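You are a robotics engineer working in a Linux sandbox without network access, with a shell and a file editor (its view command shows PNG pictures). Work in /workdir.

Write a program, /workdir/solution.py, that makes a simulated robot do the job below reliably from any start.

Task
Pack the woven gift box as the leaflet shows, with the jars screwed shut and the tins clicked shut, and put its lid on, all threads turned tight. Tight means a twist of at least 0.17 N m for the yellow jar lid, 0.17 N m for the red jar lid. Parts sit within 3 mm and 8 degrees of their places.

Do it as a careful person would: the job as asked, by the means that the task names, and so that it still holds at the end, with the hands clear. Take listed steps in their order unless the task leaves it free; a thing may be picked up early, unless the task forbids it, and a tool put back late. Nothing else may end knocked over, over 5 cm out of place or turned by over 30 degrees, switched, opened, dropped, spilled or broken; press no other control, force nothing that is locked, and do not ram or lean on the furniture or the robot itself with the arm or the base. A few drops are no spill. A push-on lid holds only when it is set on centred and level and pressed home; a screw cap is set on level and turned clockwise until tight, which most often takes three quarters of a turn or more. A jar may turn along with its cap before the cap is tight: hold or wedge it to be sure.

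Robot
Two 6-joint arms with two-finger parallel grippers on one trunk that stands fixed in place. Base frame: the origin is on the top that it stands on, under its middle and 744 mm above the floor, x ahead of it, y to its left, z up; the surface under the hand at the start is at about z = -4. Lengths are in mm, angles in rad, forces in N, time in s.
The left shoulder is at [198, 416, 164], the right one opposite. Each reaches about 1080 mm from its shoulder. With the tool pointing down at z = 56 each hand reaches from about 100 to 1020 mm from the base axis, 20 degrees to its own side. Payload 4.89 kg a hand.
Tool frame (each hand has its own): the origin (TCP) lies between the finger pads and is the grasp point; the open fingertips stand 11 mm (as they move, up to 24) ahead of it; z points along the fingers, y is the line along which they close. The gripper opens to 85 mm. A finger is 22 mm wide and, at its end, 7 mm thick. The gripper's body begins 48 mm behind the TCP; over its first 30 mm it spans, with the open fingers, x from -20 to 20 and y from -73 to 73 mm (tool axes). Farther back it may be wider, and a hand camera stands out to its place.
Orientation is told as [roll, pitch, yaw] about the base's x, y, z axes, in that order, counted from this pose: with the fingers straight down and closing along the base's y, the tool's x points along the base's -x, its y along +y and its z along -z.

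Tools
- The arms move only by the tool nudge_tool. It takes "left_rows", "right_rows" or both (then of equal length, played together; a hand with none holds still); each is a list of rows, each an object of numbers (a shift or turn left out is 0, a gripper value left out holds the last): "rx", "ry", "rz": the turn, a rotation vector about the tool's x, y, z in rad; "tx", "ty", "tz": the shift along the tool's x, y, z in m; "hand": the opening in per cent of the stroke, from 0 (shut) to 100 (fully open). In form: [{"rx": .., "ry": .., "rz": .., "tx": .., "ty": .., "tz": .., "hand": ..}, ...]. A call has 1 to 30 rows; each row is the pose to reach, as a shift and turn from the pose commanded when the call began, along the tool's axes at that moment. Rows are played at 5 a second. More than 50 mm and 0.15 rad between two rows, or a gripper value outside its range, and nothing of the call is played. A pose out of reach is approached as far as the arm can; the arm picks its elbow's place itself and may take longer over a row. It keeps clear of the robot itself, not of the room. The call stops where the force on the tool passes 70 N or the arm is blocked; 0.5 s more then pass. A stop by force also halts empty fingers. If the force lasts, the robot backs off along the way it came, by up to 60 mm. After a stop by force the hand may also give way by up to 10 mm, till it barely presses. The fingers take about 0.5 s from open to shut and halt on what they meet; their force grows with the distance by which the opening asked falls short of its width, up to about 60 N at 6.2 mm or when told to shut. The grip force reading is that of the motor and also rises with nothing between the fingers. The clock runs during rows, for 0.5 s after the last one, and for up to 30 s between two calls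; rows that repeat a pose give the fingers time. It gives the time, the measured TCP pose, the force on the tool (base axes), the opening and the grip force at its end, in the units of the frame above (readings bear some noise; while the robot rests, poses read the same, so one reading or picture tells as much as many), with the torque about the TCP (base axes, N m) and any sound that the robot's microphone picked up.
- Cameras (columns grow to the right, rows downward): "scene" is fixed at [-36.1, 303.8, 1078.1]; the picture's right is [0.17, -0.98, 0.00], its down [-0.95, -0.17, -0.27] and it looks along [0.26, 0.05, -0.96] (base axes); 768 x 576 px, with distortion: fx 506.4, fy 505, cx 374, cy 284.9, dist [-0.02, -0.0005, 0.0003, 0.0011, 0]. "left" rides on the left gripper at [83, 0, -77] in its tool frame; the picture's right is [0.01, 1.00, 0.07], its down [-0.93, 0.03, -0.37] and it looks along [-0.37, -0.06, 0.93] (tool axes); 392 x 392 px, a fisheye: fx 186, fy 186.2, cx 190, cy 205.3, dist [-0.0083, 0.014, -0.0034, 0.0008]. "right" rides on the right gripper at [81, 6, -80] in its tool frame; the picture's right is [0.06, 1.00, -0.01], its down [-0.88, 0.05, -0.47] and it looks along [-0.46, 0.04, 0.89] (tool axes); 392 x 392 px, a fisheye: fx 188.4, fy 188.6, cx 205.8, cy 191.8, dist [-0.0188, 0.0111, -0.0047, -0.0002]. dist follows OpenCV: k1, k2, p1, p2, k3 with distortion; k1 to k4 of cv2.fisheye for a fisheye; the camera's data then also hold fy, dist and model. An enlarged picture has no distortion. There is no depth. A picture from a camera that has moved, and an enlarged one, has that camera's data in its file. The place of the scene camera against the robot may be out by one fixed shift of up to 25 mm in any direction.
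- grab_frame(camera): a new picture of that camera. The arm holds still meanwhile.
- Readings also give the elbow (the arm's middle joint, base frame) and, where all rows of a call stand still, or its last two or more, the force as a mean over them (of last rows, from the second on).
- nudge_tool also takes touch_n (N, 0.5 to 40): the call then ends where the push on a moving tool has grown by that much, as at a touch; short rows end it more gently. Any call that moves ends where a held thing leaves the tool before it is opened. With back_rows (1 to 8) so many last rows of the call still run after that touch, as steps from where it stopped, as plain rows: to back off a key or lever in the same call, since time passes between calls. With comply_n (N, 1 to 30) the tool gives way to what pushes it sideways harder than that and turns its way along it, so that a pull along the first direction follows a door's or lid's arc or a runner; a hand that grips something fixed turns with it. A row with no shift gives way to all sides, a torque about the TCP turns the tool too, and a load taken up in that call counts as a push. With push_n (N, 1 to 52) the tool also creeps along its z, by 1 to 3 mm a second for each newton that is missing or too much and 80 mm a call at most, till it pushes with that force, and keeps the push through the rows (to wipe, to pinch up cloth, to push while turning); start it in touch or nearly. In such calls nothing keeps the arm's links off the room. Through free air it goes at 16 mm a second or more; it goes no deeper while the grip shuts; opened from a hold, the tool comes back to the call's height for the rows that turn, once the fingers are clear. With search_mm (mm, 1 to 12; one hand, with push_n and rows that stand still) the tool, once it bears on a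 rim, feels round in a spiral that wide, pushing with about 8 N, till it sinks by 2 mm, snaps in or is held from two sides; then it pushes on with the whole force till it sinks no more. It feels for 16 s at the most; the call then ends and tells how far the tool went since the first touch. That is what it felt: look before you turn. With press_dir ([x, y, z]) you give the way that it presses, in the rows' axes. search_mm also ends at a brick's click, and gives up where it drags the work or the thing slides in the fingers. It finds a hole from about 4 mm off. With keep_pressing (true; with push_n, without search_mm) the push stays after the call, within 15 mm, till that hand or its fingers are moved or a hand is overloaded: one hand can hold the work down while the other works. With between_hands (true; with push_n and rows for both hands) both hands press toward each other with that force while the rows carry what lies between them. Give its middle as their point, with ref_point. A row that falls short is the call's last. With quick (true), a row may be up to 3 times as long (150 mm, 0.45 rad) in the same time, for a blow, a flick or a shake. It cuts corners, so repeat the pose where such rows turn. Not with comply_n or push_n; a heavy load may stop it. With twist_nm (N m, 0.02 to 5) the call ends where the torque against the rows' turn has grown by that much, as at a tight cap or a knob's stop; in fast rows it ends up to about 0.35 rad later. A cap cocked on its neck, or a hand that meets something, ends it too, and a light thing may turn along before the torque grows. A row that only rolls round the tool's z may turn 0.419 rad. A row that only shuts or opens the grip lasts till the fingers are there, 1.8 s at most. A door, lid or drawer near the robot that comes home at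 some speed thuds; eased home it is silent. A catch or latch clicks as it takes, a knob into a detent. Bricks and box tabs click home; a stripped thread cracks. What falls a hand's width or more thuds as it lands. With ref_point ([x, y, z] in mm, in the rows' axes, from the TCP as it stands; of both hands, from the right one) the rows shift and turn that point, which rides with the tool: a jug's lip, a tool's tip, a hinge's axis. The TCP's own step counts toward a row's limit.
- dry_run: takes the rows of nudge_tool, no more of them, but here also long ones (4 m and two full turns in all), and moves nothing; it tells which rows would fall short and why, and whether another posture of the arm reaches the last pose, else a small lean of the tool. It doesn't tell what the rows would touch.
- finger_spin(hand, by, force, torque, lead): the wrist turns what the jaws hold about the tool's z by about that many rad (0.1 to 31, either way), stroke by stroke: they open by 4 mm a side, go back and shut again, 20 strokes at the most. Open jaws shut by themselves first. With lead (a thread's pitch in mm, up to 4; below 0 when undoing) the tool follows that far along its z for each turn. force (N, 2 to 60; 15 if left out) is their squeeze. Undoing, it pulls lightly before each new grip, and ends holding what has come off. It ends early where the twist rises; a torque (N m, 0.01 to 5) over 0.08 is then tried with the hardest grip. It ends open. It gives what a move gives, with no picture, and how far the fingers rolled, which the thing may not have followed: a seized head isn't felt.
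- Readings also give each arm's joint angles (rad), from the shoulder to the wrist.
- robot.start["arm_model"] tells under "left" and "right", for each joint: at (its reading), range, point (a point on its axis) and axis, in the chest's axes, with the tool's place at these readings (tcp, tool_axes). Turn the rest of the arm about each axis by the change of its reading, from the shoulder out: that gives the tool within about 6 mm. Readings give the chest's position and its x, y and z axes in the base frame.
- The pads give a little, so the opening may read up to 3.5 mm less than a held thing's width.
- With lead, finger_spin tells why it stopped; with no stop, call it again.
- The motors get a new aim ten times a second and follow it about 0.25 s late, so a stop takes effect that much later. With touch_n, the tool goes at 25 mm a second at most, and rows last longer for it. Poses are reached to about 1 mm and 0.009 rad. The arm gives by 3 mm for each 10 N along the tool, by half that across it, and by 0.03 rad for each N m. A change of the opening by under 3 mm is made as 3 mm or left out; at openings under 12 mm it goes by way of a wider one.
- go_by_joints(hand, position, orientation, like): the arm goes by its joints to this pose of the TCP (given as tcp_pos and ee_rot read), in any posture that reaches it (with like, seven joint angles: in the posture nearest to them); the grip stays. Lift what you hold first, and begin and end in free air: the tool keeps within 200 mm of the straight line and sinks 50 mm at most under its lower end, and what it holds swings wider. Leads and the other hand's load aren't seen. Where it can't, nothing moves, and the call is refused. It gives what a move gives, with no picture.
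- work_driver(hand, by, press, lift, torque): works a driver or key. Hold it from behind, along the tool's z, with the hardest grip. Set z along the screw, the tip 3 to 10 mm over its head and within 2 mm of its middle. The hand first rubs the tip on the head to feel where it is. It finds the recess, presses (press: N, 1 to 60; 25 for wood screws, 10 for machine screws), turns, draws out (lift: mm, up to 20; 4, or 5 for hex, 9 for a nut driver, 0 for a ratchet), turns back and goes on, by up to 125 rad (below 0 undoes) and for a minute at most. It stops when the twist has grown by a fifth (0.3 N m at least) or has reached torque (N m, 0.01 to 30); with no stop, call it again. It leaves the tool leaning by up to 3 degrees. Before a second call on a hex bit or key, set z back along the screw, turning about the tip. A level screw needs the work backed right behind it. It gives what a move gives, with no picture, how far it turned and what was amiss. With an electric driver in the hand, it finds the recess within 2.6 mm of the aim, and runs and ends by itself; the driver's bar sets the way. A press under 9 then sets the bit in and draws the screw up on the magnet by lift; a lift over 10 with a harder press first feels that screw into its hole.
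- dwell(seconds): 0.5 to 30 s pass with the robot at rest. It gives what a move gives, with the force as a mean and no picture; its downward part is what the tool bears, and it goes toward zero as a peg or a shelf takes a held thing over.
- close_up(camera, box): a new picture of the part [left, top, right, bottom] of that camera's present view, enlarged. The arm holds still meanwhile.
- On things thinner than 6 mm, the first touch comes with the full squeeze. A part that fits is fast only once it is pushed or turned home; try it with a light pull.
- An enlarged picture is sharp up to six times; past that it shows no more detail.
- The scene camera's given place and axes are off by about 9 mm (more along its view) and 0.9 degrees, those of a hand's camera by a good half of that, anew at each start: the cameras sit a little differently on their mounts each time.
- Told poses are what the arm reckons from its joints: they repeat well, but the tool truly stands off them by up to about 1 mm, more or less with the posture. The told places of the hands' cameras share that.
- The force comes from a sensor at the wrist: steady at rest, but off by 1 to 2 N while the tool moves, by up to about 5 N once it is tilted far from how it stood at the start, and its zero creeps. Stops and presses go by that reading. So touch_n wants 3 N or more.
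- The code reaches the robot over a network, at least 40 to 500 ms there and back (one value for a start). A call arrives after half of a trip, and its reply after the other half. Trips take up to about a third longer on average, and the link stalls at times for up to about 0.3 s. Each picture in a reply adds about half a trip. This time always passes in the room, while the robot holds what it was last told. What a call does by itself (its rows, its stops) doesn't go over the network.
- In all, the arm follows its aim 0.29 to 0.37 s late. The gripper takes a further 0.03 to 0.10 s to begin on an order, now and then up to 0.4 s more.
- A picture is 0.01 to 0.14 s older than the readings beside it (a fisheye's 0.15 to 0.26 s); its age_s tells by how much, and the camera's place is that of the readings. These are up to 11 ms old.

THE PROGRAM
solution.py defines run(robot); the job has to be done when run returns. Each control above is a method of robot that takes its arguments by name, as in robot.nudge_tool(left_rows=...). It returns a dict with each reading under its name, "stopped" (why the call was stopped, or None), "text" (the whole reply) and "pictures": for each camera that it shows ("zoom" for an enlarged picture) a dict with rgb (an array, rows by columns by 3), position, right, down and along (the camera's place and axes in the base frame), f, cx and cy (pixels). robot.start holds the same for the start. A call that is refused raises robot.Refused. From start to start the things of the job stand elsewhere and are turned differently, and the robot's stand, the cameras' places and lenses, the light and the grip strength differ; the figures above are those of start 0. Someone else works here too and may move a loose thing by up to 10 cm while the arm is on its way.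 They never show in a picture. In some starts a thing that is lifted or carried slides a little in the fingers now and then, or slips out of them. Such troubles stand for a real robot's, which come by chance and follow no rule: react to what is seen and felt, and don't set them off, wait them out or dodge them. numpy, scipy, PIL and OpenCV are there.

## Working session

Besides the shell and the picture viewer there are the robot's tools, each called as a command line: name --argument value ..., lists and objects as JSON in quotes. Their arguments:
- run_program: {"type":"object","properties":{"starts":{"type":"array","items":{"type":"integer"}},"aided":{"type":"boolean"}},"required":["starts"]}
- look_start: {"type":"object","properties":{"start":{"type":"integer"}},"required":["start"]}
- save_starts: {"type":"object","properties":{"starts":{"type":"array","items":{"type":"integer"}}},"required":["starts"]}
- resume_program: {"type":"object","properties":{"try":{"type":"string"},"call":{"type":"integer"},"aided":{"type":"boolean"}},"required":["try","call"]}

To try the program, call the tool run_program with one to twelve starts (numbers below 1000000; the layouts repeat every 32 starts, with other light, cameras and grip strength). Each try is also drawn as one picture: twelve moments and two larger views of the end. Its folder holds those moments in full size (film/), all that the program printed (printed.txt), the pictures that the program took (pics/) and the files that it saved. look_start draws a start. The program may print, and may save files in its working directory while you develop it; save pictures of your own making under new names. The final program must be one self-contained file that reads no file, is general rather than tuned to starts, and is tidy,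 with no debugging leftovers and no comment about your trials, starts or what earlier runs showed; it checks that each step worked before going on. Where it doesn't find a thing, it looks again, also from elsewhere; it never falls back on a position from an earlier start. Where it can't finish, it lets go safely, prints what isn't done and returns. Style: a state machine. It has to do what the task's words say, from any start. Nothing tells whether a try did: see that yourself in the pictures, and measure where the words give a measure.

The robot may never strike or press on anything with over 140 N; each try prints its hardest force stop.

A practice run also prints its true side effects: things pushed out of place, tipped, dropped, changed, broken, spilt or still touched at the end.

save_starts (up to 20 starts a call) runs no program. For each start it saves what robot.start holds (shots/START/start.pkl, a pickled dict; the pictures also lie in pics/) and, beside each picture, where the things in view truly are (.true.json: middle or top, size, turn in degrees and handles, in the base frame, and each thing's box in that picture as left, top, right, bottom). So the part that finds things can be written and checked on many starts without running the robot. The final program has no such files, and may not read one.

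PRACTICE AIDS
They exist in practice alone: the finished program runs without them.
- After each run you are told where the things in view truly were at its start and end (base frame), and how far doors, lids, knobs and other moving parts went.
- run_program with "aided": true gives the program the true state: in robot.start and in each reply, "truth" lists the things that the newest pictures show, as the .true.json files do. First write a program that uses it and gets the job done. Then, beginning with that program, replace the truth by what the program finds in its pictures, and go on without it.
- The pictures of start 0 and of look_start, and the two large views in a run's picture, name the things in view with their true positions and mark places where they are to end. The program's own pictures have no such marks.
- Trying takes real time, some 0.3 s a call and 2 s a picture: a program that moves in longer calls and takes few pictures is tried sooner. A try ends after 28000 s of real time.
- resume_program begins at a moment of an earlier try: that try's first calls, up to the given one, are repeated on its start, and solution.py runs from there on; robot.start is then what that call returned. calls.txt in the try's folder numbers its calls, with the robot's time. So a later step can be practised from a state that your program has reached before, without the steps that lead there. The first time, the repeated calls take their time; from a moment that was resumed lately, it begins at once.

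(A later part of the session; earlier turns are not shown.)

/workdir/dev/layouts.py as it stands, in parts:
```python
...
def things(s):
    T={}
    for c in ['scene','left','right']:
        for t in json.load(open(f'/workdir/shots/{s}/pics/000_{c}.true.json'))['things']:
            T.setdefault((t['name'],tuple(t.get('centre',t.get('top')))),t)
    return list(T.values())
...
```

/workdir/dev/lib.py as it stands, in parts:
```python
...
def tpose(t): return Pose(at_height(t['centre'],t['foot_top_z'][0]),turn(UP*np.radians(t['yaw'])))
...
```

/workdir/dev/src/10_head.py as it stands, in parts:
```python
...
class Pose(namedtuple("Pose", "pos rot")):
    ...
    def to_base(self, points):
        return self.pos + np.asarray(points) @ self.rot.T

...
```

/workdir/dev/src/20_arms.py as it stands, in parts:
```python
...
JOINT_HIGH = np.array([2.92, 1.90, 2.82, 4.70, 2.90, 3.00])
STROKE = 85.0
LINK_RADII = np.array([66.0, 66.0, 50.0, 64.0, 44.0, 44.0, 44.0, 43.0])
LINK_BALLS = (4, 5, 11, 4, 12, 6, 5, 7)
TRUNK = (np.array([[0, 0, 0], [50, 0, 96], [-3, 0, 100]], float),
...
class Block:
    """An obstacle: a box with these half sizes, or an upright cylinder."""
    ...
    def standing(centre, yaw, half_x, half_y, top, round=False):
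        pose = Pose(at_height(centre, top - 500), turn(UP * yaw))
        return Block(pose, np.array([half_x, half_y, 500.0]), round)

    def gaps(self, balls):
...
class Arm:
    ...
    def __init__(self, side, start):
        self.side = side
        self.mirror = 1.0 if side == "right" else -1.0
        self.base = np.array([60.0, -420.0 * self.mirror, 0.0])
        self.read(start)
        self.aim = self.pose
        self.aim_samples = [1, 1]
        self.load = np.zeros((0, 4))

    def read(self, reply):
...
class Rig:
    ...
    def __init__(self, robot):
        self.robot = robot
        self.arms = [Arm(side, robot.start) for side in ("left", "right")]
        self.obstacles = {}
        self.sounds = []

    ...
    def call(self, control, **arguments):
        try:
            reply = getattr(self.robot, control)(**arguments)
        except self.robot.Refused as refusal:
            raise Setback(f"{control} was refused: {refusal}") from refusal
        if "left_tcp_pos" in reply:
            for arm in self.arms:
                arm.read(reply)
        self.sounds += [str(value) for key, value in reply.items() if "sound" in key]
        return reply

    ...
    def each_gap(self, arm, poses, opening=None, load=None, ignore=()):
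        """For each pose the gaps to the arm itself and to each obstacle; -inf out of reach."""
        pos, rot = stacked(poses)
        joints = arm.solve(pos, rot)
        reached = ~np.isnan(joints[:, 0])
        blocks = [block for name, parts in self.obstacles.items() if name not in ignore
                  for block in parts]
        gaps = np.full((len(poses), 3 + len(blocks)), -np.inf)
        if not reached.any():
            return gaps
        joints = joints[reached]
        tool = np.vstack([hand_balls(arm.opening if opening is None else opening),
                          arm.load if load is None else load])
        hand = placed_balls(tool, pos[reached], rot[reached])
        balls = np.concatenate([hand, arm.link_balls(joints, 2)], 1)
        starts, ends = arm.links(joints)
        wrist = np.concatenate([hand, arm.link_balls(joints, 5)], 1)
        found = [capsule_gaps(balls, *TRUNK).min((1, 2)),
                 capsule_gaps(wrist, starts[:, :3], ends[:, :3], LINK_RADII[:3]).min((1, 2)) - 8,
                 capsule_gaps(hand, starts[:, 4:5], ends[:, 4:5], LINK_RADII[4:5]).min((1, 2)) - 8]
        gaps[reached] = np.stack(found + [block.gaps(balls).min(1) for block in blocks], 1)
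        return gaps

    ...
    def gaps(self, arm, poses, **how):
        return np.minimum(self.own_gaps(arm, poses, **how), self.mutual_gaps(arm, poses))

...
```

```bash
cd /workdir; python3 - <<'E'
p='dev/src/20_arms.py'; s=open(p).read()
s=s.replace("        self.obstacles = {}\n","        self.obstacles = lambda ignore: []\n")
s=s.replace('''        self.sounds += [str(value) for key, value in reply.items() if "sound" in key]
''','''        if reply.get("heard"):
            self.sounds.append(str(reply["heard"]))
''')
s=s.replace('''        blocks = [block for name, parts in self.obstacles.items() if name not in ignore
                  for block in parts]
''','''        blocks = self.obstacles(ignore)
''')
s=s.replace("        self.load = np.zeros((0, 4))\n","        self.load = NO_LOAD\n").replace("STROKE = 85.0\n","STROKE = 85.0\nNO_LOAD = np.zeros((0, 4))\n")
open(p,'w').write(s)
E
cat > dev/g0.py <<'E'
exec(open('dev/lib.py').read())
from layouts import things
for s in range(32):
    T=things(s); N={t['name']:t for t in T}
    b=N.get('woven gift box')
    if not b: print(s,'no box'); continue
    o=[]
    for t in T:
        if 'divider' in t['name']:
            h=t['size'][0]/2; pts=tpose(t).to_base(np.linspace(-h+11,h-11,5)[:,None]*[1,0,0])
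            for n in ('woven gift box','woven lid'):
                if n not in N: continue
                g=Block.standing(N[n]['centre'],np.radians(N[n]['yaw']),N[n]['size'][0]/2,N[n]['size'][1]/2,50).gaps(np.c_[pts,np.full(5,1.5)])
                if g.min()<28: o.append((t['name'][:5],n[6:9],round(t['foot_top_z'][0]-b['foot_top_z'][0]),g.round().astype(int).tolist()))
    print(s,'box',b['centre'][:2],b['yaw'],'n',len([t for t in T if any(k in t['name'] for k in('woven','divider',' jar',' tin','carton'))]),o)
E
python3 dev/g0.py; grep -h -A1 "gripped (w [23]\.\|after slip" runs/01[01]_start28/log.txt | cut -c1-170 | head -8
```

```text
0 box [352.0, 468.0] -94.0 n 15 [('short', 'gif', 0, [30, 27, 24, 21, 17])]
1 box [288.0, 92.0] -90.0 n 15 []
2 box [327.0, -1.0] -100.0 n 15 []
3 box [301.0, 50.0] -80.0 n 15 []
4 box [280.0, 16.0] 14.0 n 15 []
5 box [322.0, 206.0] -94.0 n 15 []
6 box [340.0, 31.0] -88.0 n 15 []
7 box [286.0, 31.0] -93.0 n 15 []
8 box [254.0, 81.0] -84.0 n 15 []
9 box [290.0, 68.0] -97.0 n 15 []
10 box [290.0, 59.0] 32.0 n 15 [('short', 'gif', 5, [34, 27, 34, 44, 54])]
11 box [337.0, 45.0] -95.0 n 15 [('short', 'gif', 0, [23, 20, 16, 12, 8])]
12 box [310.0, 225.0] -88.0 n 15 [('short', 'gif', 0, [18, 16, 14, 12, 10])]
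13 box [219.0, 133.0] 0.0 n 15 []
14 box [355.0, 309.0] -89.0 n 15 [('short', 'gif', 5, [34, 32, 31, 29, 28])]
15 box [308.0, 78.0] -87.0 n 15 []
16 box [344.0, 145.0] -99.0 n 15 []
17 box [256.0, 48.0] -78.0 n 15 []
18 box [288.0, 37.0] 98.0 n 15 []
19 box [212.0, -38.0] 85.0 n 15 []
20 box [246.0, 39.0] 108.0 n 15 []
21 box [271.0, 20.0] -90.0 n 15 []
22 box [298.0, 137.0] -78.0 n 15 []
23 box [313.0, -4.0] -81.0 n 15 [('short', 'gif', 0, [18, 18, 18, 18, 25])]
24 box [326.0, 90.0] -91.0 n 15 []
25 box [215.0, 17.0] 128.0 n 15 []
26 box [362.0, 114.0] 84.0 n 15 []
27 box [176.0, 92.0] -173.0 n 15 []
28 box [349.0, 32.0] -98.0 n 15 []
29 box [259.0, 68.0] -89.0 n 15 []
30 box [313.0, 83.0] -85.0 n 15 []
31 box [261.0, 28.0] -87.0 n 15 [('short', 'gif', 0, [25, 19, 12, 17, 36])]
gripped (w 2.8) # 37 pos [521.1  37.7  52.4] yaw -1.745 lean [-2.  3.] F [0.38 0.21 0.78] T [-0.1   0.02 -0.04] open 2.8 66.3
grip [-0.23  0.34 47.14]
--
gripped (w 2.8) # 63 pos [455.   31.8  51.9] yaw -1.759 lean [-2.  0.] F [ 0.34  0.49 -0.03] T [-0.17  0.02  0.01] open 2.8 65.8
grip [18.1   0.46 46.64]
--
gripped (w 2.8) # 8 pos [462.6  67.5  52.2] yaw -1.757 lean [-2.  0.] F [0.06 0.11 0.65] T [-0.07 -0.01 -0.01] open 2.8 66.2
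grip [-18.34  -0.26  46.94]
```

```bash
cd /workdir; cat dev/exp/e5g.py; grep -v truth runs/016_start60/log.txt | grep -v "^  #.*|  {" | cut -c1-200 | head -24; echo; grep -v truth runs/013_start60/log.txt | grep -v "^  #.*|  {" | sed -n '/look yellow jar lid/,/look blue tin lid/p' | grep -v "^look\|^touched\|^at gr\|^grip\|^lifted\|STATE\|want" | cut -c1-190; grep -h "left the tool" runs/01*/log.txt | head -2 | cut -c1-300
```

```text
def main(robot):
    x=X(robot); rig,arm,cam=x.rig,x.arm,x.cam; x.load('013_start60/state_29.pkl'); box=x.box; by=box['pose'].bearing
    t=x.get('yellow turm')[0]; tg=x.cell(-1,-1); home=arm.pose
    def see(tag):
        x.zoom(t,tg,tag,20); u=[u for u in LAST['truth'] if u['name']==t['name']][0]
        print(tag,arm.pose.to_local(u['centre']).round(1),u['tilt'],u['yaw'],arm.opening,arm.squeeze,arm.force); return np.array(u['centre'])
    see('down'); rig.grip(arm,56); c=see('open56')
    for dz,sq_,op,yaw in ((0,4,40,0),(3,4,40,0),(5,4,40,0),(0,2,40,0),(0,8,40,0),(0,4,40,.2),(0,4,40,.4),(0,4,40,1.57),(3,4,40,.1)):
        g=home.turned(yaw).shifted(UP*dz); rig.grip(arm,46)
        rig.move(arm,Pose(at_height(c,g.pos[2]),g.rot)); rig.grip(arm,32.1-sq_); rig.move(arm,g.ahead(-6)); rig.feel(arm,g.ahead(3),5,4); see('-- %s'%((dz,sq_,op,yaw),))
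        rig.grip(arm,op); c=see('   open')
/workdir/runs/016_start60 True
down [-0.1 -0.1 45.7] 0 172.0 31.9 21.9 [-0.1  0.2  1. ]
open56 [ -0.8 -12.1  45.7] 0 172.0 55.9 0.1 [-0.24  0.27  0.42]
  # 9 nudge_tool {'touch_n': 5} | stopped in row 3 (left hand): the force on the tool changed by as much as was asked {'clock': 73.0}
-- (0, 4, 40, 0) [-0.9  0.3 45.6] 0 172.0 31.9 24.3 [0.2 0.  1. ]
   open [ 0.   0.1 45.5] 0 172.0 40.0 0.0 [-0.17 -0.13  0.58]
  # 17 nudge_tool {'touch_n': 5} | stopped in row 3 (left hand): the force on the tool changed by as much as was asked {'clock': 82.5}
-- (3, 4, 40, 0) [-1.1  0.2 49. ] 0 172.0 31.9 23.6 [ 0.3 -0.6  0.7]
   open [-1.1  0.2 48.9] 0 172.0 40.0 0.0 [ 0.4  -0.78  0.36]
  # 25 nudge_tool {'touch_n': 5} | stopped in row 3 (left hand): the force on the tool changed by as much as was asked {'clock': 91.5}
-- (5, 4, 40, 0) [ 0.  -0.  51.2] 0 172.0 31.9 24.3 [-0.5  0.7  0.8]
   open [ 0.  -0.  51.2] 0 172.0 39.6 0.0 [-0.62  0.54  0.62]
  # 33 nudge_tool {'touch_n': 5} | stopped in row 3 (left hand): the force on the tool changed by as much as was asked {'clock': 101.2}
-- (0, 2, 40, 0) [-0.2  0.2 45.6] 0 172.0 31.9 22.5 [-0.1 -0.1  1. ]
   open [-0.2  0.2 45.6] 0 172.0 40.0 0.0 [-0.22 -0.16  0.62]
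  # 41 nudge_tool {'touch_n': 5} | stopped in row 3 (left hand): the force on the tool changed by as much as was asked {'clock': 110.6}
-- (0, 8, 40, 0) [ 0.4  0.1 45.8] 0 172.0 31.9 53.8 [ 0.1 -0.4  0.9]
   open [ 0.4  0.1 45.8] 0 172.0 40.4 0.0 [-0.17 -0.4   0.55]
  # 49 nudge_tool {'touch_n': 5} | stopped in row 3 (left hand): the force on the tool changed by as much as was asked {'clock': 119.9}
-- (0, 4, 40, 0.2) [-0.1 -0.5 45.9] 0 172.0 31.9 19.3 [-0.3 -0.8  0.8]
   open [-0.2 -0.5 45.8] 0 172.0 40.0 0.0 [-0.32 -0.65  0.41]
  # 57 nudge_tool {'touch_n': 5} | stopped in row 3 (left hand): the force on the tool changed by as much as was asked {'clock': 129.8}
-- (0, 4, 40, 0.4) [ 0.1  0.1 45.7] 0 171.0 31.9 23.1 [-0.1  0.2  1.6]
   open [ 0.2  3.3 45.6] 0 169.0 40.0 0.1 [-0.27 -0.13  0.94]

hover, goal [329.24  84.13  98.87] # 95 pos [329.1  83.9 107.2] yaw 2.328 lean [-2.  2.] F [-0.27 -0.32  0.26] T [ 0.01 -0.01  0.02] open 37.9 56.6
  # 96 nudge_tool {'touch_n': 4} | stopped in row 12 (left hand): the force on the tool changed by as much as was asked {'clock': 150.4}
True
down # 96 pos [329.4  84.   92.6] yaw 2.328 lean [-4.  2.] F [ 0.1 -0.8  0.4] T [0.08 0.   0.01] open 37.9 57.1
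turn 0 # 98 pos [330.   83.9  91.8] yaw 0.892 lean [-5.  7.] F [-2.9 -1.1 18.6] T [ 0.3  -0.04  0.05] open 37.9 56.0
turn 1 # 100 pos [330.2  83.9  91. ] yaw -0.548 lean [-7.  4.] F [-1.3  1.5 20.8] T [ 0.14 -0.08  0.03] open 37.9 56.7
turn 2 # 102 pos [330.8  83.3  90.3] yaw -1.985 lean [-7.  5.] F [-1.1  1.7 20.8] T [ 0.02 -0.02  0.03] open 37.9 56.5
turn 3 # 104 pos [330.7  83.2  89.8] yaw 2.862 lean [-5.  7.] F [ 0.3 -1.2 20.4] T [-0.19  0.08  0.04] open 37.9 56.8
regrip # 112 pos [329.8  83.7  89.1] yaw 2.335 lean [-3.  1.] F [ 0.33 -0.52  0.64] T [0.11 0.08 0.03] open 37.9 57.9
turn 4 # 113 pos [331.1  82.5  88.3] yaw 0.904 lean [-5.  3.] F [-1.7 -0.7 20.9] T [0.19 0.16 0.14] open 37.9 58.0
turn 5 # 115 pos [331.2  82.   88.3] yaw -0.539 lean [-4.  2.] F [-0.4 -0.8 20.1] T [0.12 0.02 0.12] open 37.9 57.8
turn 6 # 117 pos [331.3  82.4  88.3] yaw -1.978 lean [-3.  2.] F [-0.4 -0.9 20.5] T [-0.03  0.15  0.11] open 37.9 57.8
turn 7 # 119 pos [331.4  83.   88.3] yaw 2.862 lean [-3.  2.] F [-0.3 -0.1 19.7] T [ 0.08 -0.06  0.11] open 37.9 58.0
eased # 121 pos [331.3  83.   88.4] yaw 2.859 lean [-3. -0.] F [ 1.2 -0.6  4.1] T [ 0.01 -0.16  0.01] open 37.9 58.3
hover, goal [315.63 -12.76  98.87] # 140 pos [314.7 -12.4 105.7] yaw 2.126 lean [ 2. -2.] F [-0.7  -1.11  0.32] T [ 0.16 -0.11  0.04] open 37.6 53.2
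  # 141 nudge_tool {'touch_n': 4} | stopped in row 12 (left hand): the force on the tool changed by as much as was asked {'clock': 236.7}
True
down # 141 pos [314.8 -12.6  92.3] yaw 2.126 lean [ 2. -2.] F [ 0.5 -0.8  0.9] T [0.11 0.13 0.03] open 37.6 53.6
turn 0 # 143 pos [316.7 -14.6  91.2] yaw 0.686 lean [-0.  2.] F [-3.1  1.8 44.2] T [0.54 0.32 0.04] open 37.6 53.8
turn 1 # 145 pos [317.8 -15.3  90.4] yaw -0.752 lean [ 6. -7.] F [-2.3 -0.3 46. ] T [0.24 0.31 0.03] open 37.6 53.8
turn 2 # 147 pos [317.9 -15.   89.9] yaw -2.194 lean [  9. -11.] F [-1.  -1.9 43.6] T [0.22 0.1  0.02] open 37.6 53.7
turn 3 # 149 pos [318.1 -15.7  89.1] yaw 2.649 lean [-0. -7.] F [-0.1  0.8 45.3] T [0.04 0.04 0.05] open 37.6 53.9
regrip # 157 pos [318.5 -16.   89.6] yaw 2.124 lean [ -1. -11.] F [-0.12 -0.73  1.22] T [0.11 0.01 0.01] open 37.9 49.2
turn 4 # 158 pos [319.1 -17.2  88.2] yaw 0.691 lean [-5. -4.] F [-5.2  1.3 42.7] T [0.42 0.18 0.11] open 37.9 49.3
  # 160 nudge_tool {'push_n': 45, 'twist_nm': 0.25} | stopped in row 7 (left hand): the torque grew by the amount asked {'clock': 278.6}
turn 5 # 160 pos [321.4 -18.2  88.7] yaw 0.218 lean [ -7. -14.] F [-0.3 -0.7  3.2] T [ 0.15 -0.05  0.  ] open 37.9 48.9
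2.38 times; it has an f, cx and cy of its own
dwell # 162 pos [321.4 -18.2  88.7] yaw 0.222 lean [ -8. -14.] F [-0.46 -0.29  3.42] T [ 0.12 -0.05  0.03] open 37.9 49.1
more # 163 pos [323.1 -19.5  88. ] yaw 0.124 lean [ -9. -18.] F [-3.9  2.7 41. ] T [ 0.37 -0.07  0.12] open 37.9 49.1
more # 165 pos [323.5 -20.3  88.1] yaw 0.025 lean [-12. -23.] F [-2.7  1.5 44.4] T [ 0.24 -0.05  0.13] open 37.9 49.5
more # 167 pos [323.7 -20.4  88. ] yaw -0.074 lean [-12. -26.] F [-1.3  0.8 45. ] T [ 0.3  -0.15  0.18] open 37.9 49.2
more # 169 pos [323.5 -20.6  88. ] yaw -0.177 lean [-12. -30.] F [-0.6  0.4 42.7] T [ 0.26 -0.1   0.15] open 37.9 49.1
eased # 171 pos [322.8 -19.5  88.3] yaw -0.183 lean [-14. -26.] F [ 2.1 -2.6 13.3] T [ 0.02 -0.28 -0.01] open 37.9 48.8
SETBACK nudge_tool was refused: row 1 steps farther than a row can; nothing moved
after slip # 175 pos [217.  328.5 130.8] yaw 2.864 lean [ 0. -7.] F [ 0.  -0.7  0.5] T [0.13 0.02 0.01] open 46.4 0.0
SETBACK the left arm fell short of [183. 331. 131.] (None)
after slip # 177 pos [216.4 329.2 130.7] yaw 2.873 lean [-0. -5.] F [ 0.1 -0.6  0.2] T [0.11 0.01 0.  ] open 70.3 0.0
SETBACK the left arm fell short of [183. 331. 131.] (None)
after slip # 179 pos [216.4 329.3 130.7] yaw 2.873 lean [-0. -5.] F [ 0.2 -0.8  0.1] T [0.15 0.02 0.  ] open 70.3 0.0
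hover, goal [368.85 -27.78  98.87] # 185 pos [368.8 -27.9 106.7] yaw -0.141 lean [2. 4.] F [-0.23 -0.19  1.25] T [ 0.04 -0.06  0.04] open 70.3 0.0
False
down # 186 pos [369.1 -27.9  82.9] yaw -0.141 lean [-0.  4.] F [-0.5 -0.3  0.7] T [ 0.04 -0.07  0.03] open 70.3 0.1
press # 188 pos [368.7 -27.5  63.9] yaw -0.141 lean [2. 4.] F [-0.28 -0.43  0.78] T [ 0.03 -0.08  0.01] open 70.3 0.0
press # 190 pos [369.1 -27.3  32.1] yaw -0.141 lean [2. 4.] F [-0.5  -0.69  0.47] T [ 0.1  -0.08  0.03] open 70.3 0.0
press # 192 pos [370.5 -28.9  22.3] yaw -0.140 lean [-5. -9.] F [-2.16  2.64 18.41] T [-0.09 -0.14  0.03] open 70.3 0.1
press # 194 pos [371.4 -29.4  22.1] yaw -0.141 lean [ -5. -12.] F [-3.54  3.24 38.19] T [ 0.   -0.11  0.01] open 70.3 0.0
press # 196 pos [372.1 -30.1  22.1] yaw -0.142 lean [ -6. -14.] F [-2.53  2.75 48.28] T [ 0.11 -0.06  0.03] open 70.3 0.0
eased # 198 pos [370.6 -28.8  22.6] yaw -0.142 lean [-0. -2.] F [ 1.4 -2.2 14.9] T [ 0.18 -0.08  0.  ] open 70.3 0.0
357.1461853981018
  # 65 nudge_tool {} | stopped in row 5 (left hand): the held thing left the tool; the commanded pose is now the measured one {'clock': 92.0, "left joints allow a turn about the tool's z of": [1.745, -4.189], 'stopped in row 5 (left hand)': 'the held thing left the tool; the commanded pose is now th
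  # 10 nudge_tool {} | stopped in row 5 (left hand): the held thing left the tool {'clock': 92.6}
```

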